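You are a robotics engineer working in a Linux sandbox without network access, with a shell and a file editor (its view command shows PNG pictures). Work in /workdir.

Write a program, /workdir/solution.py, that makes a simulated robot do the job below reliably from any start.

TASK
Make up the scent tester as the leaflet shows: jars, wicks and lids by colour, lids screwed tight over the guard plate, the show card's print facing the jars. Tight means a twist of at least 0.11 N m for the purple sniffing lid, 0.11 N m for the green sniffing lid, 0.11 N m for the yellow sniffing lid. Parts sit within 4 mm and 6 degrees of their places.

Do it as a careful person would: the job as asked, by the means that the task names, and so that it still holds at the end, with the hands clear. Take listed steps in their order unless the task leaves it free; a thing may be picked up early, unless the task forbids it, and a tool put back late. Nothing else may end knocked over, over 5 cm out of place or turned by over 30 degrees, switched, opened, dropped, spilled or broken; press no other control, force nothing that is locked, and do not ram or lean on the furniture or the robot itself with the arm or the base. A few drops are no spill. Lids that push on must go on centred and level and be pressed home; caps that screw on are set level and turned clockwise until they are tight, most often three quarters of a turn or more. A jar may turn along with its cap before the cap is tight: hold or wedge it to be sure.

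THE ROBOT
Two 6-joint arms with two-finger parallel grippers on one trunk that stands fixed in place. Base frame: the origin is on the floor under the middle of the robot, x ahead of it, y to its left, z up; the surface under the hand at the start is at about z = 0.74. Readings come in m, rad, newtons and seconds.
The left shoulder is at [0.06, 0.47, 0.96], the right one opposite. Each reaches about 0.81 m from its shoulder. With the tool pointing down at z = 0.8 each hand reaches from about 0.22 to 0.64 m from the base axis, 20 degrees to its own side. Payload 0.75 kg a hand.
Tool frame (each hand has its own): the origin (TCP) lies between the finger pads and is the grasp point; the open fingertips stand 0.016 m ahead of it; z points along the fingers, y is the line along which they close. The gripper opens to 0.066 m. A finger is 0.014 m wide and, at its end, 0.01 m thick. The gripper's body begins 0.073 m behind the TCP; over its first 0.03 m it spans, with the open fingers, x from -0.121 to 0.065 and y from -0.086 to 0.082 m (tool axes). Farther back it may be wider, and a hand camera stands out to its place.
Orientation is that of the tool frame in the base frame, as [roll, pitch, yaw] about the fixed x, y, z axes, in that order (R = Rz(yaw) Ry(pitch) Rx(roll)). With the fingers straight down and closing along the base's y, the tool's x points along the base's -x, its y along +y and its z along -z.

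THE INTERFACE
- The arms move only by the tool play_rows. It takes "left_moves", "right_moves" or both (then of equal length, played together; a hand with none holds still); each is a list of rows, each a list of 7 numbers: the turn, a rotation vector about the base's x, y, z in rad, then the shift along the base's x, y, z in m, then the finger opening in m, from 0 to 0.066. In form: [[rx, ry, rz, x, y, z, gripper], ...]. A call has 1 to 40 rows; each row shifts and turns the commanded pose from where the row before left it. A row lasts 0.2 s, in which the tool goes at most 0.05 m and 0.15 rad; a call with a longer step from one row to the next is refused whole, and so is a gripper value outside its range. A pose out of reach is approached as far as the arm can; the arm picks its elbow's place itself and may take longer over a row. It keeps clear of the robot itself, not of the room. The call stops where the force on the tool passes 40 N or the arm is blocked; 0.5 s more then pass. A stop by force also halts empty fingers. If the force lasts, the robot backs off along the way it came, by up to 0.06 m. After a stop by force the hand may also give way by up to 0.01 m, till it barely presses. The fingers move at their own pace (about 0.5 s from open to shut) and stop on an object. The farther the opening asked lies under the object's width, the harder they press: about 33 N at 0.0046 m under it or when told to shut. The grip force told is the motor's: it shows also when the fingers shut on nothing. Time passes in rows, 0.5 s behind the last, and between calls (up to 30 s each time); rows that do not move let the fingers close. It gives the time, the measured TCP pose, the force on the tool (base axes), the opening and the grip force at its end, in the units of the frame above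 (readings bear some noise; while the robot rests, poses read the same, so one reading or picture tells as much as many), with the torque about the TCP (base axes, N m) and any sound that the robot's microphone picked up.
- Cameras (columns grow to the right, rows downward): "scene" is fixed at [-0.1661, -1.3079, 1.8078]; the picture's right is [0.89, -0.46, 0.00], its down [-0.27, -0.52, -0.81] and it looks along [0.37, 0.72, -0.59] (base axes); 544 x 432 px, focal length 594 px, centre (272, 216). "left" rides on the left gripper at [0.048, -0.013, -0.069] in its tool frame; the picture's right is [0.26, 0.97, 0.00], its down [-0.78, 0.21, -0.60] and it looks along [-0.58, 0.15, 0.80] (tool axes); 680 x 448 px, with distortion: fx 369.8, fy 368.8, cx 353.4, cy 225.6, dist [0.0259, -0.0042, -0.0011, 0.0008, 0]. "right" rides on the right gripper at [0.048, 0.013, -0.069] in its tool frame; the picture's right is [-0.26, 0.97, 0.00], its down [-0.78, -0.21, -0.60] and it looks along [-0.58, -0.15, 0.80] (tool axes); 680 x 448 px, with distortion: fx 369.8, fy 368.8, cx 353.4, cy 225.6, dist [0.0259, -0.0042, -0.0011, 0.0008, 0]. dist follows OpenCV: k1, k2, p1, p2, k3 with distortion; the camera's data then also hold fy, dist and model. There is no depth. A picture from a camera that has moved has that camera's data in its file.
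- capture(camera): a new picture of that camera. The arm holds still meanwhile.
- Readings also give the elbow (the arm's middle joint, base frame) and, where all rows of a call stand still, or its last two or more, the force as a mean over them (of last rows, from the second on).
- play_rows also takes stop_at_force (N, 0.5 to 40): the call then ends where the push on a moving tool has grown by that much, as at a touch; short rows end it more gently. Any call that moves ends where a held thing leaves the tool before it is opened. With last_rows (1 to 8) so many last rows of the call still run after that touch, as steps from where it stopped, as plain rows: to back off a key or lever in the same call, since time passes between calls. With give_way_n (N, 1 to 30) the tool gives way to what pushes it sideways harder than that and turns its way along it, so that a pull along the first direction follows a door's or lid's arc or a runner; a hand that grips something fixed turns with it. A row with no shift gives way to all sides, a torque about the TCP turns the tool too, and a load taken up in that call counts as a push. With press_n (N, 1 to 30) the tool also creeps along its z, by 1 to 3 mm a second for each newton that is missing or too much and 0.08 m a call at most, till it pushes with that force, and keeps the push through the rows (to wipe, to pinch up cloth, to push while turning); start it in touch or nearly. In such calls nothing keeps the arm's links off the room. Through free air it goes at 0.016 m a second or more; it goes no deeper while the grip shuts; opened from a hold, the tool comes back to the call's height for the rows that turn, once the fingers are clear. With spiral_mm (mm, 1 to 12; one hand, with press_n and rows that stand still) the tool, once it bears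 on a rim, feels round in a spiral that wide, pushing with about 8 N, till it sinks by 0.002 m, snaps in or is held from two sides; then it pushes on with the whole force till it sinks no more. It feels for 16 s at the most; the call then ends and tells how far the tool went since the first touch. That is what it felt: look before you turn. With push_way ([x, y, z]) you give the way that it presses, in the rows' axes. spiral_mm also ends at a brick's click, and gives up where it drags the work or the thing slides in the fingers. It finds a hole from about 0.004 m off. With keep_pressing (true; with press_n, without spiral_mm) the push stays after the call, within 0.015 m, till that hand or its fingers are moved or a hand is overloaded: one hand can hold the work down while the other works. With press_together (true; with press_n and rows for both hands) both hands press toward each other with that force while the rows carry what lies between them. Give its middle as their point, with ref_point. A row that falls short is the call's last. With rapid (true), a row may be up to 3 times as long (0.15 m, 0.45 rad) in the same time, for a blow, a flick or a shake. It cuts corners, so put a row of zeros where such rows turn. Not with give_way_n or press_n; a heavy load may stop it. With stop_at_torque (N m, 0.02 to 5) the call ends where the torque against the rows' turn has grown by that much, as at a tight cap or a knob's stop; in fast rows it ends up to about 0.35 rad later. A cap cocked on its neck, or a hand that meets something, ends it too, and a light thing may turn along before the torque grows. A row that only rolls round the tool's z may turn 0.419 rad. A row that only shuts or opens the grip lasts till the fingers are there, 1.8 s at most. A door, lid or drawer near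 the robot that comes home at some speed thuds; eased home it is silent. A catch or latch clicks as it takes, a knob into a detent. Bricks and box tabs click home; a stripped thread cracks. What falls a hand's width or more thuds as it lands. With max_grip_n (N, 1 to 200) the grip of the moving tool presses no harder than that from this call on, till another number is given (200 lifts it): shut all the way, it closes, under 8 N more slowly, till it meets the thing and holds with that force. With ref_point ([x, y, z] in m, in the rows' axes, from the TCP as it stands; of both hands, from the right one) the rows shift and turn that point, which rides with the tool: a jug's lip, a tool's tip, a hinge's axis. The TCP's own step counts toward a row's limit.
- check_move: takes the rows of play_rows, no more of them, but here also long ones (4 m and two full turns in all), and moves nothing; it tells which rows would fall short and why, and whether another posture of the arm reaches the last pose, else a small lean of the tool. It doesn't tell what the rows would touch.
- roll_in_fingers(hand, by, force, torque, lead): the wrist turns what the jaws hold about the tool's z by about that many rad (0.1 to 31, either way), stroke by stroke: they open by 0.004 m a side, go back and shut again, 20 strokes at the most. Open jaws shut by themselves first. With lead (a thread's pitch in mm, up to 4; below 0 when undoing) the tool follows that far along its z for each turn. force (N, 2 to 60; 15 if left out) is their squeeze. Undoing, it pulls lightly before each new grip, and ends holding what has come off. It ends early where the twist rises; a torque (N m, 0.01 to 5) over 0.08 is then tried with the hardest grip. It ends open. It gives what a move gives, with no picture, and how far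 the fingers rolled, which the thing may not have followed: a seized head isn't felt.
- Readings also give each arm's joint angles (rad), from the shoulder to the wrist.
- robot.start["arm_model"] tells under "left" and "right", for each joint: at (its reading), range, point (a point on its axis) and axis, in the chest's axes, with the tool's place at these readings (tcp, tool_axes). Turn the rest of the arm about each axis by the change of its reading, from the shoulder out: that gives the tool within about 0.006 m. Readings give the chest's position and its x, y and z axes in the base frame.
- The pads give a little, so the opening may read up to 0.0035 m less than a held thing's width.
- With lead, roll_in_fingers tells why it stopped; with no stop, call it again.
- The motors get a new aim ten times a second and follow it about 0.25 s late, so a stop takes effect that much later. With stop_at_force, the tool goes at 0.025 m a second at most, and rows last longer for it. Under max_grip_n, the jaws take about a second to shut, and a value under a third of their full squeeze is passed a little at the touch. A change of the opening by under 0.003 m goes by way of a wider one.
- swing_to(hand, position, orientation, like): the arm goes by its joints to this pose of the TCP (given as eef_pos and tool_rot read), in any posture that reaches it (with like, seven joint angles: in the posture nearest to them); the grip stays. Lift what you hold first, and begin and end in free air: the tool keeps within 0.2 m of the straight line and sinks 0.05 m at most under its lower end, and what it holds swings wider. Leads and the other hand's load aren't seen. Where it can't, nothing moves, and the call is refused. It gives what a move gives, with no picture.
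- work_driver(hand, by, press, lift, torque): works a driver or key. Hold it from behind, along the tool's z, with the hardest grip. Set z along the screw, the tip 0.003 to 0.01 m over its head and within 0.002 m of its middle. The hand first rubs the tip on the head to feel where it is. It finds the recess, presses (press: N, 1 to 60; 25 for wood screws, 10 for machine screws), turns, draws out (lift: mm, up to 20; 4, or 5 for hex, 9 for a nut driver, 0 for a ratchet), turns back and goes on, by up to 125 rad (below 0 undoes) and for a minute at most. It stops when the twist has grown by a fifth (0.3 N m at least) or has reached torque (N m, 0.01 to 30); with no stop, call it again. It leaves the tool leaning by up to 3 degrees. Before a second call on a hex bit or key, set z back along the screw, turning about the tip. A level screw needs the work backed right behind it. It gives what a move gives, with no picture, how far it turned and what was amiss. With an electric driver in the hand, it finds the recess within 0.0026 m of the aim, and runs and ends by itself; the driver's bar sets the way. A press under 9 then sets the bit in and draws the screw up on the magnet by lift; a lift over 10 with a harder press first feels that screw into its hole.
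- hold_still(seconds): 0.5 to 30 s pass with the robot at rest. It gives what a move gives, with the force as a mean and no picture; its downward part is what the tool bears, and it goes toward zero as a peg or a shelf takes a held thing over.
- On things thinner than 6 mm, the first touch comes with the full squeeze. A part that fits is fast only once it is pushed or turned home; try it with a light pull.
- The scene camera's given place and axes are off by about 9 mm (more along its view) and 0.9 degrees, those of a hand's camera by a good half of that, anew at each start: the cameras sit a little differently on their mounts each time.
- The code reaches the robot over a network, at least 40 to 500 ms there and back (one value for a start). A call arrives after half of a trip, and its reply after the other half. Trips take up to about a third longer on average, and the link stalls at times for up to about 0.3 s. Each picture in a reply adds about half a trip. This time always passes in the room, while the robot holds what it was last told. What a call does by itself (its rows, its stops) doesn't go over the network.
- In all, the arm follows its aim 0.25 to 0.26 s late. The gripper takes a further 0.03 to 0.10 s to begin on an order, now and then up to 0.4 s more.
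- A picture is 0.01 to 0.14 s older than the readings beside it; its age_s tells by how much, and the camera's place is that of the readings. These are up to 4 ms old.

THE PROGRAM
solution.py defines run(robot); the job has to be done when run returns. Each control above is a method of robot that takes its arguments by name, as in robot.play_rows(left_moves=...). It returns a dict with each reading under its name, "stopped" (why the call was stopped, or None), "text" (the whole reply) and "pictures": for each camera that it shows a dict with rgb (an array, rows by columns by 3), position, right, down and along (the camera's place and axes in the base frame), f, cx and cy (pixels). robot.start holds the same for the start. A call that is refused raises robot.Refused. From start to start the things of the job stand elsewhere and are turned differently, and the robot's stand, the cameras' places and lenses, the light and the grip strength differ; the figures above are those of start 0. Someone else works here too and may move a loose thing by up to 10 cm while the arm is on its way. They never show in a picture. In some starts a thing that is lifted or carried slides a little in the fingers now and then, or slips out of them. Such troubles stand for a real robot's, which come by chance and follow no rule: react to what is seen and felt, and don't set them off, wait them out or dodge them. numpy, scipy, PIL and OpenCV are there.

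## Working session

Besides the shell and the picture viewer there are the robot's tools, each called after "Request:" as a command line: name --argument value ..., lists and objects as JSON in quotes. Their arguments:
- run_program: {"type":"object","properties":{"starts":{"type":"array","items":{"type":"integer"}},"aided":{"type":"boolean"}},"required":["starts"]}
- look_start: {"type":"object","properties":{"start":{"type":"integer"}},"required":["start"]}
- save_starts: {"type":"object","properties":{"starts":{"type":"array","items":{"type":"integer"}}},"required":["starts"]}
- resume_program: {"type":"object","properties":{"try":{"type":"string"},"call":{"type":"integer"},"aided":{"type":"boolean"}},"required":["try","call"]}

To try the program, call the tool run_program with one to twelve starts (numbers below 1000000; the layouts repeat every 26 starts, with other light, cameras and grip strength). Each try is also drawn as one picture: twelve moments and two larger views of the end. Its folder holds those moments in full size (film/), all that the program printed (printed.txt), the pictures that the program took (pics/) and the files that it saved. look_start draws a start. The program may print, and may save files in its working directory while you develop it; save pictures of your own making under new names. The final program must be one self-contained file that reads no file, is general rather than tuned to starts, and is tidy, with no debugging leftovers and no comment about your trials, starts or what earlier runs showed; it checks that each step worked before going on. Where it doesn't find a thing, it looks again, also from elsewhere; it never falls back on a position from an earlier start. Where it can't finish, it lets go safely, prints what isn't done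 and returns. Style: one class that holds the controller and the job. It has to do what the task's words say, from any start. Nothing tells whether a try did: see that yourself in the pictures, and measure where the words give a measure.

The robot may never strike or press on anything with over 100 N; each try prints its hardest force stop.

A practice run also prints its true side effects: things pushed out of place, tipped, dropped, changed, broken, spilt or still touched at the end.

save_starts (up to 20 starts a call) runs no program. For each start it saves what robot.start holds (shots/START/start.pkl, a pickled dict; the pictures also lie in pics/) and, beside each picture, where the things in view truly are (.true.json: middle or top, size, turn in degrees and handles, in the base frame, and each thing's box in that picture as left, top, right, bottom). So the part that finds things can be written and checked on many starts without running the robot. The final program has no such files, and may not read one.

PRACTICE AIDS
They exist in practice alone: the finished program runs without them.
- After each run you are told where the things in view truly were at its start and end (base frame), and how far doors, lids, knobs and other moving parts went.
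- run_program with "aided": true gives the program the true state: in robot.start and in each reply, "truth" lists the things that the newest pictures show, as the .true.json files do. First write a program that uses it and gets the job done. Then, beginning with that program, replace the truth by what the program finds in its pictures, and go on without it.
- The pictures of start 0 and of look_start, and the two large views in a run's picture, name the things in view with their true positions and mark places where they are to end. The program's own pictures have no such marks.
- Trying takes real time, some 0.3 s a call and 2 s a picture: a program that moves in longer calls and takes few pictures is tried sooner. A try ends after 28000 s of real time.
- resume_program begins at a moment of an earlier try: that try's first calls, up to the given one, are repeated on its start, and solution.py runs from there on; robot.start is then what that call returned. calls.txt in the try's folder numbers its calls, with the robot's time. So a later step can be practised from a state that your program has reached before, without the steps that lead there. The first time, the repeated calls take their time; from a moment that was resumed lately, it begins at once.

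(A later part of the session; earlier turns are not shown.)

```bash
cd /workdir/dev; cat src/h_handle.py
```

```text
    # ------------------------------------------------------------ handling

    def goal(self, part):
        """Where a part is let go."""
        return self.base.pose @ part.home @ shift(z=part.drop)

    def is_home(self, part):
        """Tells whether a part sits in its place; a lid may still have to be screwed down."""
        if part.seat is None:
            return False
        errors = difference(part.seat, part.home @ part.shape.alike)
        error = errors[abs(errors[:, 2]).argmin()]
        askew = norm(error[:2] if part.shape.symmetry == ROUND else error[:3])
        height = error[5] - np.clip(error[5], 0, part.drop if part.kind == "lid" else 0)
        return norm(error[3:5]) < 3.5 * MM and abs(height) < 3 * MM and askew < part.slant

    def take_hold(self, hand, thing, grip, width):
        """Notes that a thing rides with a hand from now on."""
        arm = self.arms[hand]
        if not self.holder_of(thing):
            thing.origin = thing.pose
        arm.held, arm.grip, arm.gripped = thing, grip, min(arm.opening, width - MM)
        thing.seat, thing.missed_at, thing.misses, thing.turned, thing.tight = None, None, 0, 0.0, False

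    def grasp(self, hand, thing, grasp):
        """Goes to a thing, measuring it on the way, and shuts the fingers on it."""
        arm, table = self.arms[hand], thing.grasps
        pinch, planned = (0, 0, PINCH), thing.pose
        spread = (OTHER_EYE if self.holder_of(thing) else RELEASED if thing.seat is not None
                  else IN_HOLDER if thing.kind == "card" else NEAR)
        arm.width = OPEN
        self.travel(hand, backed_off(thing.pose @ table.pick[grasp]))
        for distance in (0.022, 0.0):
            view = self.look(hand)
            self.sight(thing, view, spread)
            self.watch(view)
            if norm(difference(thing.pose, planned) * (1, 1, 1, 15, 15, 15)) > 0.15:
                raise RuntimeError(f"the {thing.name} has moved")
            arm.width = table.opening[grasp]
            goal = backed_off(thing.pose @ table.pick[grasp], distance)
            self.slide(hand, backed_off(goal, MM))
            self.settle(hand, goal, pinch, 1.2 * MM, 2 * MM + distance / 10, 3)
        self.fingers(hand, 0.0)
        if not -4.5 * MM < arm.opening - table.width[grasp] < 4 * MM or arm.opening < 0.5 * MM:
            raise RuntimeError(f"the fingers did not shut on the {thing.name}")
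        self.take_hold(hand, thing, inv(table.held[grasp]), table.width[grasp])

    def lift(self, hand):
        """Lifts what the hand has taken hold of, and sees how it hangs."""
        self.slide(hand, shift(z=0.06 if self.arms[hand].held.kind == "card" else 0.035) @ self.tool(hand))
        if self.droop(hand) > 0.02:
            self.travel(hand, shift(z=self.droop(hand) - 0.01) @ self.tool(hand))
        self.measure_held(hand, [self.look(hand)])

    def pick(self, hand, thing, grasp):
        """Takes a thing up; if that fails, the grasp stays on record, so that another one is preferred."""
        thing.tried.append(thing.pose @ thing.grasps.pick[grasp])
        self.park(OTHER[hand])
        self.grasp(hand, thing, grasp)
        self.lift(hand)
        thing.tried.clear()

    def release(self, hand):
        """Lets go and draws back."""
        arm = self.arms[hand]
        self.relax(hand)
        arm.held = None
        self.fingers(hand, min(arm.opening + (0.009 if 0.005 < arm.opening < 0.012 else 0.016), OPEN))
        self.withdraw(hand)

    def withdraw(self, hand):
        """Draws the hand back, by a way that the other hand leaves free, and opens it."""
        tool, other = self.tool(hand), cKDTree(self.hand_cloud(OTHER[hand]))
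        ways = [backed_off(tool, np.array([[0.008], [0.018], [0.033], [BACK_OFF]]), rise) for rise in (1, 0.4, 0)]
        way = max(ways, key=lambda way: min(other.query(apply(way, hand_points(OPEN)[:, :3]))[0].min(), 0.03))
        self.follow(hand, self.joints_for(hand, way), 0.012)
        self.fingers(hand, OPEN)

    def set_down(self, hand, place):
        """Lets the held thing go at a place; where the hand can't do so, at a free one, or else where it came from."""
        arm, thing, hold = self.arms[hand], self.arms[hand].held, self.present_hold(hand)
        places, cramped = self.free_places(thing)
        order = np.argsort(cramped + self.strain(hand, places[:, None] @ hold.tools[0]).min(1))
        for place in [place, *places[order[:40]]]:
            costs = self.holding_costs(thing, place, hold)[0]
            if np.isfinite(costs.min()):
                place = place @ thing.shape.alike[costs.argmin()]
                break
        else:
            place = thing.origin
            if joint_margin(self.joints_for(hand, place @ inv(arm.grip))) < -0.06:
                raise RuntimeError(f"there is no room to set the {thing.name} down")
        self.park(OTHER[hand])
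        self.travel(hand, shift(z=0.03) @ place @ inv(arm.grip))
        view = self.look(hand)
        self.watch(view)
        with suppress(RuntimeError):
            self.measure_held(hand, [view])
        home = place @ inv(arm.grip)
        self.settle(hand, shift(z=1.5 * HOVER) @ home, arm.grip[:3, 3], 2 * MM)
        self.slide(hand, shift(z=-0.003) @ home, pace=0.005, free=False)
        rested = shift(*thing.pose[:2, 3] - place[:2, 3]) @ place
        self.release(hand)
        thing.pose = rested
        self.sight(thing, self.look(hand))

    def hand_over(self, hand, plan):
        """Passes the held thing to the other hand, which first has a look at it."""
        thing, taker = self.arms[hand].held, OTHER[hand]
        self.park(taker)
        self.travel(hand, plan.stop @ inv(self.arms[hand].grip))
        self.travel(taker, self.plan_onlooker(taker, thing))
        views = [self.look(hand), self.look(taker)]
        self.measure_held(hand, views)
        self.sight(thing, views[1], OTHER_EYE)
        if self.shared_room(thing, self.tool(hand), thing.pose @ thing.grasps.pick[plan.taker]) < 0.006:
            raise RuntimeError(f"the {thing.name} hangs so that the hands would meet")
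        self.grasp(taker, thing, plan.taker)
        self.release(hand)
        self.park(hand)
        self.measure_held(taker, [self.look(taker)])

    def line_up(self, hand, spin, hover):
        """Holds the thing over its place, measuring both anew till they agree. Gives the tool's pose at home.

        The holding hand sees the card edge-on, so the other one looks on, while the card is well clear of the slot."""
        arm, thing = self.arms[hand], self.arms[hand].held
        for _ in range(4):
            view, grip = self.look(hand), arm.grip
            self.sight(self.base, view)
            if thing.kind != "card":
                self.measure_held(hand, [view])
            else:
                if hover > HOVER:
                    self.measure_held(hand, [view, self.second_view(OTHER[hand])])
                self.measure_across(hand, view)
            if norm(difference(arm.grip, grip)[:3]) > 8 * DEG:
                raise RuntimeError(f"the {thing.name} has swung in the fingers")
            home = self.goal(thing) @ spin @ inv(arm.grip)
            above = shift(z=thing.guide + hover) @ home
            error = self.error(hand, above, arm.grip[:3, 3])
            if norm(error[3:]) > 0.025:
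                self.slide(hand, above)
            precision = 1.5 if hover > HOVER else 1.0 if thing.kind in ("jar", "wick") else 0.65
            self.settle(hand, above, arm.grip[:3, 3], precision * MM, tries=5)
            if norm(error[3:5]) < hover / 4 and abs(error[5]) < 0.7 * hover and norm(error[:3]) < 1.5 * DEG:
                break
        return home

    def height_over(self, hand, home):
        return -self.error(hand, home, self.arms[hand].grip[:3, 3])[5]

    def jiggle(self, hand, home):
        """Circles the foot of a held thing that bears on a rim, while its aim goes a little deeper and toward home.

        The upper arm is aimed far enough down that it doesn't ride up."""
        arm = self.arms[hand]
        x, y, _ = 1.5 * self.error(hand, home, arm.grip[:3, 3])[3:].clip(-2 * MM, 2 * MM)
        slope = self.slopes(hand, arm.joints, arm.grip[:3, 3]) / LEEWAY[:, None]
        wanted = (0, 0, 0, x, y, -1.3 * MM) / LEEWAY
        change = np.linalg.solve(slope.T @ slope + np.diag(JOINT_STRIDE ** -2.0), slope.T @ wanted)
        sag, play = lags(arm.joints)
        change[1] = max(change[1], (arm.joints - sag + 0.7 * play - arm.aim)[1])
        share = np.linspace(0, 1, 21)[1:, None]
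        swings = np.sin(2 * np.pi * (share * (2.5, 0, 0, 0, 2.5, 1.5) + (0, 0, 0, 0, 0.25, 0))) * JIGGLE
        swell = np.sqrt(np.sin(np.pi * share).clip(0))
        self.play(hand, arm.aim + np.minimum(2 * share, 1) * change + swell * swings, rest=1)

    def sink(self, hand, home, height, limit):
        """Lowers the held thing gently toward a height over home; tells whether it gets under limit."""
        self.slide(hand, shift(z=height) @ home, pace=0.005, free=False)
        for _ in range(3):
            if self.height_over(hand, home) > limit:
                self.jiggle(hand, home)
        return self.height_over(hand, home) <= limit

    def lower(self, hand, home):
        """Sinks the held thing into its place, and starts a lid on its thread; tells whether it got there."""
        thing = self.arms[hand].held
        entries = [(3.5, 2.2)] if thing.kind in ("lid", "card") else [(6, 3.3), (10, 6)]
        for depth, least in entries:
            if not self.sink(hand, home, thing.guide - depth * MM, thing.guide - least * MM):
                return False
        if thing.kind == "card":
            return self.slot_in(hand)
        if thing.kind == "lid":
            self.sink(hand, home, -MM, 3 * MM)
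            turns = about(self.goal(thing)[:3, 3], turn("z", np.linspace(0, -0.5, 5)[1:]))
            self.twist(hand, shift(z=-2 * MM) @ turns @ home)
            thing.turned = 0.5
            return True
        return (self.sink(hand, home, -2 * MM, 4 * MM)
                and (self.height_over(hand, home) < 2 * MM or self.sink(hand, home, -6 * MM, 2.5 * MM)))

    def slot_in(self, hand):
        """Sinks the card from its slot's mouth to the floor while the other hand looks on; tells whether it got there.

        The card swings in the fingers if one end bears on the rim; it is then drawn toward its lower end.
        Once it has been pushed down, it may drop the last of the way."""
        arm, card, aside, pushes = self.arms[hand], self.arms[hand].held, 0.0, 0
        for _ in range(6):
            self.measure_held(hand, [self.look(hand), self.second_view(OTHER[hand])])
            goal = self.goal(card)
            _, swing, _, along, _, height = as_step(inv(goal) @ card.pose)
            higher_end = height + CARD_HALF_WIDTH * MM * abs(swing)
            if higher_end < (2.5 + 1.5 * pushes) * MM:
                return True
            entered = higher_end < card.guide - 4 * MM
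            if entered:
                aside, pushes = 0.0, pushes + 1
            elif abs(swing) > 1.2 * DEG:
                aside += 1.5 * MM * np.sign(swing)
                draw = goal @ shift(aside - along, 0, 0.5 * MM) @ inv(goal)
                self.slide(hand, draw @ self.tool(hand), pace=0.005, free=False)
            target = -2.5 * MM if entered else card.guide - 8 * MM
            self.sink(hand, goal @ shift(aside) @ inv(arm.grip), target, target + 4.5 * MM)
        return False

    def fit_in(self, hand):
        """Sets the held part in its place, lets go and checks that it sits there."""
        arm, thing = self.arms[hand], self.arms[hand].held
        spin = thing.shape.alike[self.placing_costs(thing, self.present_hold(hand)).argmin()]
        self.park(OTHER[hand])
        height = thing.guide + 2.5 * HOVER + self.droop(hand)
        self.travel(hand, shift(z=height) @ self.goal(thing) @ spin @ inv(arm.grip))
        if thing.kind == "card":
            self.travel(OTHER[hand], self.plan_onlooker(OTHER[hand], thing, self.droop(hand)))
            self.line_up(hand, spin, 2.5 * HOVER)
        thing.misses += 1
        home = self.line_up(hand, spin, HOVER)
        if not self.lower(hand, home):
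            self.slide(hand, shift(z=thing.guide + HOVER - self.height_over(hand, home)) @ self.tool(hand))
            raise RuntimeError(f"the {thing.name} won't go into its place")
        self.release(hand)
        thing.seat = thing.home @ shift(z=thing.drop if thing.kind == "lid" else 0) @ spin
        self.check_seat(OTHER[hand] if thing.kind == "card" else hand, thing)

    def check_seat(self, hand, part, spread=RELEASED):
        """Makes sure that a part sits in its place. Of a lid, the height is measured as well."""
        self.put(self.base, self.base.pose)
        view, seat = self.look(hand), part.seat
        self.sight(self.base, view, OTHER_EYE if part.kind == "card" else NEAR)
        if part.kind == "lid" or self.fit(part, [view], part.pose, SEATED).share < 0.75:
            self.sight(part, view, spread)
        if not self.is_home(part):
            raise RuntimeError(f"the {part.name} doesn't sit right")
        if part.kind != "lid":
            self.put(part, self.base.pose @ seat)

    # ------------------------------------------------------------ screwing

    def wrist_torque(self, hand):
        """The torque against a clockwise turn, as the last joint's motor feels it."""
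        return -np.dot(self.reply[hand + "_moment"], self.tool(hand)[:3, 2])

    def along_thread(self, lid, stroke, way):
        """The tool poses of a stroke as the lid sinks (way 1) or rises (way -1) on its thread."""
        turned = np.clip(lid.turned + way * 0.1 * np.arange(len(stroke)), 0, 4 * np.pi)
        x, y, z = self.goal(lid)[:3, 3]
        heights = z - turned / (2 * np.pi) * THREAD_PITCH * MM
        raised = max(lid.pose[2, 3] - heights[0] - 2 * MM, 0.0)
        return shift(x, y, heights + raised) @ stroke[::way]

    def twist(self, hand, tools):
        """Turns a held lid through tool poses. The upper arm is hardly led upward, as that would lift the jar."""
        way = self.joints_for(hand, tools)
        self.follow(hand, way, free=False, lift=min(50 * (way[0, 1] - way[:, 1].min()), 0.6))

    def grip_lid(self, hand, lid, tool, force):
        """Shuts the fingers on a lid that sits on its jar."""
        arm = self.arms[hand]
        arm.width = 0.056
        if norm(self.error(hand, tool)[3:]) > 0.008:
            self.slide(hand, backed_off(tool, MM))
        self.settle(hand, tool, (0, 0, PINCH), 1.0 * MM, 1.5 * MM)
        self.fingers(hand, 0.0, force)
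        if abs(arm.opening - lid.grasps.width[0]) > 3 * MM:
            raise RuntimeError(f"the fingers did not shut on the {lid.name}")

    def wind_back(self, hand, tools):
        """Lets go of a lid and goes back through the tool poses that have turned it."""
        self.relax(hand)
        self.fingers(hand, 0.056)
        if len(tools):
            self.follow(hand, self.joints_for(hand, shift(z=2 * MM) @ tools[::-1]))

    def screw(self, lid):
        """Turns a lid clockwise, stroke by stroke, till two fresh holds in a row meet the twist of a tight lid.

        A stroke also ends where the fingers begin to walk off the lid."""
        hand, stroke = self.plan_stroke(lid)
        firm = 0
        self.park(OTHER[hand])
        self.travel(hand, backed_off(shift(*lid.pose[:3, 3]) @ stroke[0], 0.03))
        while firm < 2 and lid.turned < 4 * 2 * np.pi:
            self.check_seat(hand, lid, ON_THREAD)
            tools = self.along_thread(lid, stroke, 1)
            self.grip_lid(hand, lid, tools[0], LID_GRIP + np.clip(2 * (lid.turned - 4.5 * np.pi), 0, 12))
            done, met, strayed = 0, False, False
            while done < len(tools) - 1 and not met and not strayed:
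                part = tools[done + 1:done + (2 if firm and done < 6 else 4 if lid.turned > 3.5 * np.pi else 10)]
                self.twist(hand, shift(z=-MM) @ part)
                done, lid.turned = done + len(part), lid.turned + 0.1 * len(part)
                met = self.wrist_torque(hand) > TIGHT
                strayed = norm(self.error(hand, part[-1], (0, 0, PINCH))[3:5]) > 3 * MM
            firm = firm + 1 if met else 0
            self.wind_back(hand, tools[:done if firm < 2 else 0])
        self.withdraw(hand)
        self.check_seat(hand, lid, ON_THREAD)
        lid.tight = firm == 2 and lid.seat[2, 3] < (THREAD_END + 2.5) * MM
        if not lid.tight:
            self.mend(lid)
            raise RuntimeError(f"the {lid.name} has not run down tight on its thread")

    def mend(self, lid):
        """Presses on a lid that sits badly, as its jar may have ridden up; if it doesn't go home, takes it off."""
        hand, stroke = self.plan_stroke(lid)
        height, over = lid.seat[2, 3], shift(*lid.pose[:3, 3] + 0.016 * UP) @ stroke[len(stroke) // 2]
        self.park(OTHER[hand])
        self.travel(hand, backed_off(over, 0.02))
        self.fingers(hand, 0.012)
        self.settle(hand, over, (0, 0, PINCH), 2 * MM)
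        self.play(hand, [], rest=30, press_n=15, push_way=[0, 0, -1])
        self.anchor(hand)
        self.withdraw(hand)
        view = self.look(hand)
        self.sight(self.base, view)
        self.measure_lid(lid, view)
        if not self.is_home(lid) or lid.seat[2, 3] > height - 1.5 * MM:
            self.unscrew(lid)

    def measure_lid(self, lid, view):
        """Measures a lid that has been moved on its jar, whether it is still where it was or has dropped back."""
        starts = [lid.pose, self.goal(lid), self.base.pose @ lid.home]
        best = best_of([self.fit(lid, [view], start, RELEASED * (1, 1, 0.01, 1, 1, 1)) for start in starts])
        if best.share > 0.5:
            self.put(lid, best.pose)

    def unscrew(self, lid):
        """Turns a lid back off its thread and lifts it, so that it can be set on anew."""
        hand, stroke = self.plan_stroke(lid)
        lid.turned = min(lid.turned, 4.5 * np.pi)
        self.park(OTHER[hand])
        self.travel(hand, backed_off(shift(*lid.pose[:3, 3]) @ stroke[-1], 0.03))
        while True:
            view = self.look(hand)
            self.sight(self.base, view)
            self.measure_lid(lid, view)
            tools = self.along_thread(lid, stroke, -1)
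            self.grip_lid(hand, lid, tools[0], FULL_GRIP)
            self.twist(hand, shift(z=MM) @ tools[1:])
            lid.turned -= 0.1 * (len(tools) - 1)
            if lid.turned < -0.5:
                break
            self.wind_back(hand, tools[:-1])
        self.take_hold(hand, lid, inv(tools[-1]) @ self.goal(lid), lid.grasps.width[0])
        self.lift(hand)

    # ------------------------------------------------------------ the job

    def is_done(self, part):
        return self.is_home(part) and (part.tight or part.kind != "lid")

    def advance(self, part):
        """Takes the next step toward a part's being done."""
        if self.unsurveyed or self.base.pose is None or part.pose is None:
            self.survey()
            if part.pose is None or self.base.pose is None:
                self.patience -= 3
                raise RuntimeError(f"the {(part if part.pose is None else self.base).name} is nowhere to be seen")
        elif self.is_home(part):
            self.screw(part)
        elif part.turned and part.seat is not None and norm((part.seat - part.home)[:2, 3]) < 15 * MM:
            self.mend(part)
        else:
            self.carry(part)

    def carry(self, part):
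        """Takes the next step of a part's way to its place."""
        plan, holder = self.plan(part), self.holder_of(part)
        if np.isinf(plan.cost):
            self.unsurveyed = True
            if holder and part.kind != "card":
                self.set_down(holder, part.origin)
            raise RuntimeError(f"no way was found to take the {part.name} to its place")
        if not holder:
            self.pick(plan.hand, part, plan.grasp)
        elif plan.stop is None:
            self.fit_in(holder)
        elif plan.taker is None:
            self.set_down(holder, plan.stop)
        else:
            self.hand_over(holder, plan)

    def recover(self):
        """After a hitch: notes what has left the fingers, and gets the hands clear of the things."""
        for hand, arm in self.arms.items():
            if self.has_lost_hold(hand):
                arm.held.missed_at, arm.held.pose = arm.held.pose[:2, 3], None
                arm.held, self.unsurveyed = None, True
            if arm.held and self.tool(hand)[2, 3] < 0.95:
                self.slide(hand, shift(z=0.03) @ self.tool(hand))
            elif not arm.held and self.tool(hand)[2, 3] < 0.95:
                self.release(hand)
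            elif not arm.held and arm.width < OPEN:
                self.fingers(hand, OPEN)

    def persist(self, step, finished, patience):
        """Repeats a step till finished says so, through so many hitches at most; tells whether it came to that."""
        self.patience = patience
        for _ in range(3 * patience):
            if finished() or self.patience <= 0:
                break
            try:
                if self.shaken:
                    self.shaken = False
                    self.recover()
                step()
            except Exception as hitch:
                print(f"Hitch: {hitch}.")
                self.patience, self.shaken = self.patience - 1, True
        return finished()

    def retire(self, hand):
        """Sets down what a hand still holds, and takes the hand out of the way."""
        if self.arms[hand].held:
            self.set_down(hand, self.arms[hand].held.origin)
        self.park(hand)

    def run(self):
        """Does the parts in the leaflet's order, and goes on to none before the last one is done."""
        ready = self.persist(self.calibrate, lambda: self.calibrated, 5)
        for part in self.parts:
            ready = ready and self.persist(partial(self.advance, part), partial(self.is_done, part), 10)
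        for hand in HANDS:
            self.persist(partial(self.retire, hand), partial(self.is_parked, hand), 3)
        undone = [part.name for part in self.parts if not self.is_done(part)]
        print("Not done: " + ", ".join(undone) + "." if undone else "The scent tester is made up.")


def run(robot):
    ScentTester(robot).run()
```

```bash
cd /workdir/dev; cat src/d_arms.py; cat t_el.py; cat x3.py
```

```text
class ScentTester:
    """The controller of the two arms and the job that they do. A hitch in any step raises RuntimeError."""

    def __init__(self, robot):
        self.robot = robot
        self.reply = robot.start
        self.things = make_things()
        self.parts = [thing for thing in self.things.values() if thing.grasps]
        self.base = self.things["base"]
        self.calibrated, self.calibrations = False, 0
        self.unsurveyed = True              # something may stand where it isn't known to be
        self.shaken = False                 # a hitch has yet to be recovered from
        self.patience = 0                   # the hitches that the present step may still meet
        self.table_top = np.empty((0, 2))   # points at which the table has been seen
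        self.arms = {}
        for hand in HANDS:
            tool = read_tool(robot.start, hand)
            joints = inverse(hand, inv(shoulder(hand)) @ tool)
            mount = inv(tool) @ read_camera(robot.start["pictures"][hand])
            self.arms[hand] = Record(
                joints=joints, opening=OPEN, given_mount=mount,                                     # as read
                aim=joints, bias=np.zeros(6), width=OPEN,                                           # as commanded
                mount=mount, root=shoulder(hand), offsets=np.zeros(6), white=np.full(3, 170.0),     # as calibrated
                held=None, grip=None, gripped=0.0)      # the held thing, its pose in the tool and its width

    # ------------------------------------------------------------ moving

    def anchor(self, hand):
        """Commands an arm to stay where it is, so that its aim is known; tells whether the robot took that."""
        joints = self.arms[hand].joints
        aim = joints - lags(joints)[0]
        pose = shoulder(hand) @ forward(hand, aim)
        orientation = Rotation.from_matrix(pose[:3, :3]).as_euler("xyz")
        try:
            self.note(self.robot.swing_to(hand=hand, position=pose[:3, 3].tolist(), orientation=orientation.tolist(),
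                                          like=list(self.reply[hand + "_joint angles"])))
        except self.robot.Refused:
            return False
        self.arms[hand].aim, self.arms[hand].bias = aim, np.zeros(6)
        return True

    def tool(self, hand, joints=None):
        """Where the tool truly is at these joint readings."""
        arm = self.arms[hand]
        return arm.root @ forward(hand, (arm.joints if joints is None else joints) + arm.offsets)

    def joints_for(self, hand, pose):
        arm = self.arms[hand]
        return inverse(hand, inv(arm.root) @ pose) - arm.offsets

    def note(self, reply):
        """Takes in the readings of a reply."""
        self.reply = reply
        for hand, arm in self.arms.items():
            arm.joints = inverse(hand, inv(shoulder(hand)) @ read_tool(reply, hand))
            arm.opening = reply[hand + "_opening"]
            if arm.held:
                arm.held.pose = self.tool(hand) @ arm.grip

    def play(self, hand, aims, rest=2, **options):
        """Commands a row of joint aims."""
        arm = self.arms[hand]
        poses = forward(hand, np.array([arm.aim, *aims]))
        rows = []
        for step in difference(poses[1:], poses[:-1]) if len(aims) else []:
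            count = int(max(norm(step[:3]) / 0.145, norm(step[3:]) / 0.048)) + 1
            rows += [[*(step / count).tolist(), arm.width]] * count
        rows += [[0.0] * 6 + [arm.width]] * rest
        for first in range(0, len(rows), 40):
            self.note(self.robot.play_rows(**{hand + "_moves": rows[first:first + 40]}, **options))
            if self.reply["stopped"]:
                reason, arm.aim = self.reply["stopped"], arm.joints - lags(arm.joints)[0]
                self.anchor(hand)
                raise RuntimeError(f"the {hand} arm was stopped: {reason}")
        if len(aims):
            arm.aim = aims[-1]
        if self.has_lost_hold(hand):
            raise RuntimeError(f"the {arm.held.name} has slipped from the fingers")

    def has_lost_hold(self, hand):
        arm = self.arms[hand]
        return arm.held is not None and arm.opening < arm.gripped - min(0.008, arm.gripped / 2)

    def follow(self, hand, waypoints, pace=0.04, free=True, lift=1.0):
        """Moves through joint waypoints, aiming past each by the joints' friction; upward, by the share lift of it.

        In free air, a share of the error that is left is taken as a bias of the commanded pose."""
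        arm = self.arms[hand]
        aims, last = [], arm.joints
        sag, play = lags(last)
        lead = np.clip((arm.aim + sag - last) / play, -1, 1) * (0.5, 0.7, 0.5, 0.5, 0.5, 0.5)
        for joints in limited(hand, np.array(waypoints), -0.06):
            change = joints - last
            lead = np.where(abs(change) > 1e-4, np.tanh(change / JOINT_EASE), lead)
            lead[1] = max(lead[1], -lift)
            step = difference(*forward(hand, np.array([joints, last])))
            count = int(max(norm(step[3:]), 0.3 * norm(step[:3]), 0.2 * abs(change).max()) / pace) + 1
            for target in np.linspace(last, joints, count + 1)[1:]:
                sag, play = lags(target)
                aims.append(target + lead * play - sag)
            last = joints
        self.play(hand, aims)
        error = difference(*forward(hand, np.array([arm.joints, last])))
        if norm(error[3:]) > 0.03:
            if not self.anchor(hand):
                self.relax(hand)
            raise RuntimeError(f"the {hand} arm doesn't follow its way")
        if free:
            bias = np.clip(arm.bias + 0.3 * error, -BIAS_LIMIT, BIAS_LIMIT)
            arm.aim, arm.bias = inverse(hand, stepped(forward(hand, arm.aim), bias - arm.bias)), bias

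    def slopes(self, hand, joints, point):
        """How a point of the tool turns and shifts, in base axes, with each joint."""
        poses = self.tool(hand, joints + np.vstack([np.zeros(6), 1e-5 * np.eye(6)])) @ shift(*point)
        return difference(poses[1:], poses[0]).T / 1e-5

    def correction(self, hand, goal, point):
        """Joints that bring a point of the tool to its place at goal, sparing joints that need hardly move."""
        joints = self.arms[hand].joints
        scale = JOINT_STRIDE * max(1.0, abs(self.joints_for(hand, goal) - joints).max() / 0.01)
        free, change = np.ones(6, bool), np.zeros(6)
        for sweep in range(5):
            error = difference(goal @ shift(*point), self.tool(hand, joints + change) @ shift(*point)) / LEEWAY
            slope = self.slopes(hand, joints + change, point) / LEEWAY[:, None] * free
            stiffness = slope.T @ slope + np.diag(scale ** -2.0)
            change = change + np.linalg.solve(stiffness, slope.T @ error - change / scale ** 2)
            if sweep in (2, 3):
                free &= abs(change) > JOINT_STILL
                change = change * free
        return joints + change

    def error(self, hand, goal, point=(0, 0, 0)):
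        return difference(goal @ shift(*point), self.tool(hand) @ shift(*point))

    def settle(self, hand, goal, point, tolerance, height=2.5 * MM, tries=4):
        """Brings a point of the tool to its place at goal, by as many corrections as it takes."""
        for attempt in range(tries + 2):
            error = self.error(hand, goal, point)
            placed = norm(error[3:5]) < tolerance and abs(error[5]) < height
            aligned = norm(error[:2]) < 25 * tolerance and abs(error[2]) < 10 * tolerance
            if placed and aligned or attempt >= tries and norm(error[3:]) < 4 * MM or norm(error[3:]) > 0.05:
                break
            self.follow(hand, [self.correction(hand, goal, point)], pace=0.015)
        if norm(self.error(hand, goal, point)[3:]) > 0.008:
            raise RuntimeError(f"the {hand} hand doesn't get to where it should")

    def slide(self, hand, goal, pace=0.012, free=True):
        """Moves the tool to goal on a straight line."""
        start = self.tool(hand)
        count = int(norm(goal[:3, 3] - start[:3, 3]) / 0.015) + 1
        steps = difference(goal, start) * np.linspace(0, 1, count + 1)[1:, None]
        self.follow(hand, self.joints_for(hand, stepped(start, steps)), pace, free)

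    def relax(self, hand):
        """Takes back whatever push the arm's aim puts on the things that it touches."""
        arm = self.arms[hand]
        self.play(hand, [arm.joints - lags(arm.joints)[0]], rest=1)

    def fingers(self, hand, width, force=FULL_GRIP):
        self.arms[hand].width = width
        self.play(hand, [], rest=2 if force == FULL_GRIP else 5, max_grip_n=force)

    def shortfall(self, hand, way, points):
        """By how much a way through joint waypoints comes closer to things than it should, and than its ends do."""
        samples = np.vstack([np.linspace(a, b, int(abs(b - a).max() / 0.04) + 2) for a, b in zip(way, way[1:])])
        gaps = self.gaps(self.tool(hand, samples), points, self.arms[hand].held, self.hand_cloud(OTHER[hand]))
        return norm((np.minimum(gaps[[0, -1]].min(0) - MM, 0.025) - gaps.min(0)).clip(0))

    def travel(self, hand, goal):
        """Moves through free air to a tool pose: over whatever is in the way, and around it where that won't do."""
        arm, points, options = self.arms[hand], self.moving_points(hand), []
        ends = np.array([arm.joints, limited(hand, self.joints_for(hand, goal), -0.01)])
        for height in (0, 0.85, 0.88, 0.92, 0.96, 1.0, 1.05)[3 * self.unsurveyed:]:
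            rise = height - self.tool(hand, ends)[:, 2, 3]
            raised = limited(hand, self.joints_for(hand, shift(z=rise) @ self.tool(hand, ends)), 0.03)
            way = np.array([ends[0], *np.where(rise[:, None] > 0.005, raised, ends), ends[1]])
            options.append((self.shortfall(hand, way, points), way))
            if options[-1][0] == 0:
                break
        shortfall, way = min(options, key=lambda option: option[0])
        for bend in np.random.default_rng(0).normal(size=(300, 2, 6)) * np.resize((0.05, 0.12, 0.25), (300, 1, 1)):
            if shortfall < 0.005:
                break
            bent = np.array([way[0], *np.clip(way[1:3] + bend, JOINT_LOW, JOINT_HIGH), way[3]])
            trial = self.shortfall(hand, bent, points)
            if trial < shortfall - 0.5 * MM:
                shortfall, way = trial, bent
        corners = [joints for joints, end in zip(way[1:3], ends) if (joints != end).any()]
        self.follow(hand, np.repeat([*corners, ends[1]], 2, 0), pace=0.03 if arm.held else 0.04)

    def park(self, hand):
        if norm(self.error(hand, parking(hand))[3:]) > 0.05:
            self.travel(hand, parking(hand))

    def is_parked(self, hand):
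        return not self.arms[hand].held and norm(self.error(hand, parking(hand))[3:]) < 0.05
from rv import *
import re,collections
out=[]
for d in sorted(glob.glob('/workdir/runs/03[5-8]_start*')+glob.glob('/workdir/runs/040_start*')+sys.argv[1:]):
    P={p[0]:p for p in pickle.load(open(d+'/plays.pkl','rb'))}
    cur=None
    for l in open(d+'/log.txt'):
        l=re.sub(' +',' ',l)
        m=re.search(r'plan_stroke ======== (\w+) lid (\w+) n (\d+) tilt (-?\d+)',l)
        if m: cur=dict(d=d[-13:],c=m[1],hand=m[2],n=int(m[3]),tilt=int(m[4]),el=[],rise=0,lo=None,dev=[]); out.append(cur); continue
        if cur is None: continue
        m=re.search(r'(\d+) p\d+ \S+ wrist_torque (\S+) turned (\S+) g (\d+) p \[ ?(\S+) (\S+) (\S+?)\]',l)
        if m:
            h=float(m[7])+min(float(m[3]),12.6)*2.8/6.283
            if cur['lo'] is not None: cur['rise']=max(cur['rise'],h-cur['lo'])
            cur['lo']=h if cur['lo'] is None else min(cur['lo'],h)
            p=P[int(m[1])]; cur['el'].append(p[3][2]); cur['dev'].append((p[2]+lags(p[3])[0]-p[3])[2]*1e3)
        elif 'sight' in l: cur['lo']=None
out=[o for o in out if o['el']]
for lo,hi in zip((0,.6,.7,.8,.9,1.0,1.2,1.5),(.6,.7,.8,.9,1.0,1.2,1.5,3)):
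    for t in (0,1):
        v=[o for o in out if lo<=min(o['el'])<hi and (o['tilt']>0)==t]
        if v: print('elbow %.1f-%.1f tilted %d n %d'%(lo,hi,t,len(v)),'elbow dev sd %.1f'%np.mean([np.std(o['dev']) for o in v]),sorted([round(o['rise'],1) for o in v])[::-1][:12])
def truth(s, tag):
    t = s.robot.capture(camera='scene')['truth']; t = t['things'] if isinstance(t, dict) else t
    log('TRUTH', tag, ' '.join('%s:%.0f/%d' % (x['name'][0] + x['name'][-3:], x['centre'][2] * 1e3, x['tilt']) for x in t if any(k in x['name'] for k in ('jar', 'sniff', 'guard'))), [(x['centre'], x['yaw']) for x in t if 'base' in x['name']])
def wedge(s, lid, rise):
    hand, stroke = s.plan_stroke(lid)
    s.travel(hand, backed_off(shift(*lid.pose[:3, 3]) @ stroke[0], 0.03))
    s.check_seat(hand, lid, ON_THREAD)
    tools = s.along_thread(lid, stroke, 1)
    s.grip_lid(hand, lid, tools[0], LID_GRIP)
    s.follow(hand, s.joints_for(hand, shift(z=rise * MM) @ tools[:1]), pace=0.005, free=False)
    s.follow(hand, s.joints_for(hand, shift(z=rise * MM) @ tools[1:4]), free=False); s.wrist_torque(hand)
    s.wind_back(hand, shift(z=rise * MM) @ tools[:3]); s.withdraw(hand)
def run(robot):
    robot = Counting(robot)
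    s = load(robot, '040_start1045/ck_0411.pkl')
    lid = s.things['green lid']
    def go():
        print(s.persist(partial(s.advance, lid), partial(s.is_done, lid), 5))
        for rise in (5, 8, 11, 7):
            lid.tight = False; wedge(s, lid, rise); truth(s, 'wedged %d' % rise)
            print(s.persist(partial(s.advance, lid), partial(s.is_done, lid), 5)); truth(s, 'after')
    guarded(robot, go)
```

```bash
cd /workdir/dev; cat src/a_geom.py
```

```text
"""Makes up the scent tester: jars, wicks, guard plate, lids and show card.

Both arms first calibrate themselves on the tester base. Every part is then found, picked,
measured in the fingers, set in its place and checked by the two hand cameras.
Lengths are in metres, angles in radians, poses are 4 x 4 matrices in the base frame.
"""
from contextlib import suppress
from functools import lru_cache, partial
from itertools import product
from types import SimpleNamespace as Record

import cv2
import numpy as np
from scipy.ndimage import gaussian_filter1d
from scipy.spatial import ConvexHull, cKDTree
from scipy.spatial.transform import Rotation

MM = 0.001
DEG = np.pi / 180
TABLE = 0.74
WORK_AREA = ((0.27, -0.55), (0.8, 0.45))    # the least and the greatest x and y at which things are sought
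HANDS = ("left", "right")
OTHER = {"left": "right", "right": "left"}
OPEN = 0.066
BACK_OFF = 0.05     # the straight way of the tool to a thing and from it
HOVER = 0.008       # how far over its place a thing is lined up
DETOUR = 2.0        # the cost of a change of grasp on a thing's way
BLIND = 5.0         # the cost of a grasp that hides the base from the hand's camera
FULL_GRIP = 200     # N; no limit
LID_GRIP = 15       # N; the fingers slip on a tight lid well before its thread is harmed
TIGHT = 0.3         # N m at the wrist: the 0.11 that is asked, the wrist's own friction and a margin
UP = np.array([0.0, 0.0, 1.0])
inv = np.linalg.inv
norm = np.linalg.norm


# ---------------------------------------------------------------- poses

def shift(x=0.0, y=0.0, z=0.0):
    """Translation; like turn, it takes arrays and then gives a stack of poses."""
    xyz = np.stack(np.broadcast_arrays(x, y, z), -1)
    pose = np.tile(np.eye(4), xyz.shape[:-1] + (1, 1))
    pose[..., :3, 3] = xyz
    return pose


def turn(axis, angle):
    """Rotation about an axis given by its letter."""
    i, j = {"x": (1, 2), "y": (2, 0), "z": (0, 1)}[axis]
    pose = np.tile(np.eye(4), np.shape(angle) + (1, 1))
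    pose[..., i, i] = pose[..., j, j] = np.cos(angle)
    pose[..., j, i] = np.sin(angle)
    pose[..., i, j] = -np.sin(angle)
    return pose


def motion(step):
    """Pose from a rotation vector and a translation."""
    pose = shift(*np.moveaxis(step[..., 3:], -1, 0))
    pose[..., :3, :3] = Rotation.from_rotvec(step[..., :3].reshape(-1, 3)).as_matrix().reshape(*step.shape[:-1], 3, 3)
    return pose


def as_step(pose):
    vector = Rotation.from_matrix(pose[..., :3, :3].reshape(-1, 3, 3)).as_rotvec().reshape(*pose.shape[:-2], 3)
    return np.concatenate([vector, pose[..., :3, 3]], -1)


def difference(goal, pose):
    """Turn and shift, in base axes, that lead from pose to goal."""
    step = as_step(goal @ inv(pose))
    step[..., 3:] = goal[..., :3, 3] - pose[..., :3, 3]
    return step


def stepped(pose, step):
    """The pose that a turn and shift, in base axes, lead to."""
    result = motion(step) @ pose
    result[..., :3, 3] = pose[..., :3, 3] + step[..., 3:]
    return result


def apply(pose, points):
    return np.asarray(points) @ np.swapaxes(pose[..., :3, :3], -1, -2) + pose[..., None, :3, 3]


def heading(pose):
    return np.arctan2(-pose[0, 1], pose[1, 1])


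def footing(pose, height=None):
    """The upright frame at a pose's origin, or at another height."""
    return shift(*pose[:2, 3], pose[2, 3] if height is None else height) @ turn("z", heading(pose))


def about(point, pose):
    """A motion that is carried out about a point, in base axes."""
    return shift(*point) @ pose @ shift(*-np.asarray(point))


def grid(*axes):
    return [a.ravel() for a in np.meshgrid(*axes, indexing="ij")]


def pointing_down(azimuth, tilt):
    """Tool orientation with the camera looking along azimuth and the fingers tilted that way."""
    return turn("z", azimuth) @ turn("y", np.pi - np.asarray(tilt))


def backed_off(tool, distance=BACK_OFF, rise=1.0):
    """The tool drawn back from its work, along its fingers and upward."""
    way = rise * UP - tool[..., :3, 2]
    return shift(*np.moveaxis(distance * way / norm(way, axis=-1, keepdims=True), -1, 0)) @ tool


# ---------------------------------------------------------------- the arms

SIDE = {"left": 1.0, "right": -1.0}
UPPER_ARM, ELBOW_BEND = np.hypot(0.3, 0.06), np.arctan2(0.06, 0.3)
FOREARM, HAND_LENGTH = 0.3, 0.1997
JOINT_LOW = np.array([-2.1, -1.66, ELBOW_BEND + 0.32, -2.1, 0.19, -2.96])
JOINT_HIGH = np.array([2.1, 1.215, 2.76, 2.1, 2.16, 2.96])
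JOINT_EASE = np.array([1.2, 1.5, 3, 5, 5.5, 5.5]) * 1e-3  # smaller moves need less lead
JOINT_STILL = np.array([1.2, 4, 3, 2, 1.5, 4]) * 1e-3     # moves too small to be worth making
JOINT_STRIDE = np.array([8, 4, 8, 12, 15, 20]) * 1e-3     # the size of an easy correction
JIGGLE = np.array([8, 0, 0, 0, 13, 20]) * 1e-3            # swings that circle the tool by about 2 mm
LEEWAY = np.array([10, 10, 5, 0.3, 0.3, 1]) * 1e-3        # errors of the tool that weigh alike
BIAS_LIMIT = np.array([0.02] * 3 + [0.008] * 3)           # how far a command may be trimmed
CALIBRATION_SPREAD = np.array([0.01] * 3 + [0.005] * 3 + [0.04] * 6 + [0.02] * 3 + [0.007] * 3)
SIGHTING_NOISE = np.array([0.002] * 3 + [0.0003] * 3)
# Guesses at how a camera that isn't calibrated yet is tilted from where it is read.
CAMERA_TILTS = np.array([[0] * 6] + [[np.cos(a), np.sin(a), 0, 0, 0, 0] for a in np.arange(6) * np.pi / 3]) * 5 * DEG


def shoulder(hand):
    return shift(0.06, 0.47 * SIDE[hand], 0.96)


def parking(hand):
    return shift(0.25, 0.42 * SIDE[hand], 1.02) @ pointing_down(0, 0)


def forward(hand, joints):
    """Tool pose relative to the shoulder."""
    q, s = np.moveaxis(joints, -1, 0), -SIDE[hand]
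    return (turn("z", s * q[0]) @ turn("y", q[1] + ELBOW_BEND) @ shift(z=UPPER_ARM)
            @ turn("y", q[2] - ELBOW_BEND) @ shift(z=FOREARM) @ turn("z", s * q[3])
            @ turn("y", q[4]) @ turn("z", s * q[5]) @ shift(z=HAND_LENGTH))


def inverse(hand, pose, bend=0.0):
    """Joints for a tool pose relative to the shoulder; out of reach, the elbow keeps this bend."""
    s = -SIDE[hand]
    x, y, z = np.moveaxis(pose[..., :3, 3] - HAND_LENGTH * pose[..., :3, 2], -1, 0)
    cosine = (x * x + y * y + z * z - UPPER_ARM ** 2 - FOREARM ** 2) / (2 * UPPER_ARM * FOREARM)
    elbow, waist = np.arccos(np.clip(cosine, -1, np.cos(bend))), np.arctan2(y, x)
    lean = np.arctan2(np.hypot(x, y), z) - np.arctan2(FOREARM * np.sin(elbow), UPPER_ARM + FOREARM * np.cos(elbow))
    wrist = turn("y", -lean - elbow) @ turn("z", -waist) @ pose
    return np.stack([s * waist, lean - ELBOW_BEND, elbow + ELBOW_BEND,
                     s * np.arctan2(wrist[..., 1, 2], wrist[..., 0, 2]), np.arccos(np.clip(wrist[..., 2, 2], -1, 1)),
                     s * np.arctan2(wrist[..., 2, 1], -wrist[..., 2, 0])], -1)


def limited(hand, joints, margin):
    """Joints that keep a margin from their limits. A tool too far out is drawn in, turned as it was."""
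    low, high = JOINT_LOW + margin, JOINT_HIGH - margin
    drawn_in = inverse(hand, forward(hand, joints), low[2] - ELBOW_BEND)
    return np.clip(np.where(joints[..., 2:3] < low[2], drawn_in, joints), low, high)


def lags(joints):
    """How far the joints rest from their aims: by a sag, and by friction's play either way of it."""
    _, lean, elbow, _, wrist, _ = joints
    load = UPPER_ARM * np.sin(lean + ELBOW_BEND) + FOREARM * np.sin(lean + elbow) + 0.06 * np.sin(lean + elbow + wrist)
    return np.array([[0.5, 61.5 * load - 5, 6.5, -0.5, 1.5, 0.5], [3, 32.5 * load + 5, 5, 2.5, 4.5, 5]]) * 1e-3


def aimed(mount, orientation, target, distance):
    """Tool pose in which the camera sees a target at a distance, just clear of the fingertips."""
    sight = mount @ turn("x", 0.2) @ shift(z=distance)
    return shift(*target) @ shift(*np.moveaxis(-(orientation @ sight)[..., :3, 3], -1, 0)) @ orientation


def joint_margin(joints):
    return np.minimum(joints - JOINT_LOW, JOINT_HIGH - joints).min(-1)


def azimuth_from(hand, point):
    return np.arctan2(*(point - shoulder(hand)[:3, 3])[1::-1])


def read_tool(reply, hand):
    pose = shift(*reply[hand + "_eef_pos"])
    pose[:3, :3] = Rotation.from_euler("xyz", reply[hand + "_tool_rot"]).as_matrix()
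    return pose


def read_camera(picture):
    pose = shift(*picture["position"])
    axes = np.array([picture["right"], picture["down"], picture["along"]]).T
    pose[:3, :3] = Rotation.from_matrix(axes).as_matrix()
    return pose
```

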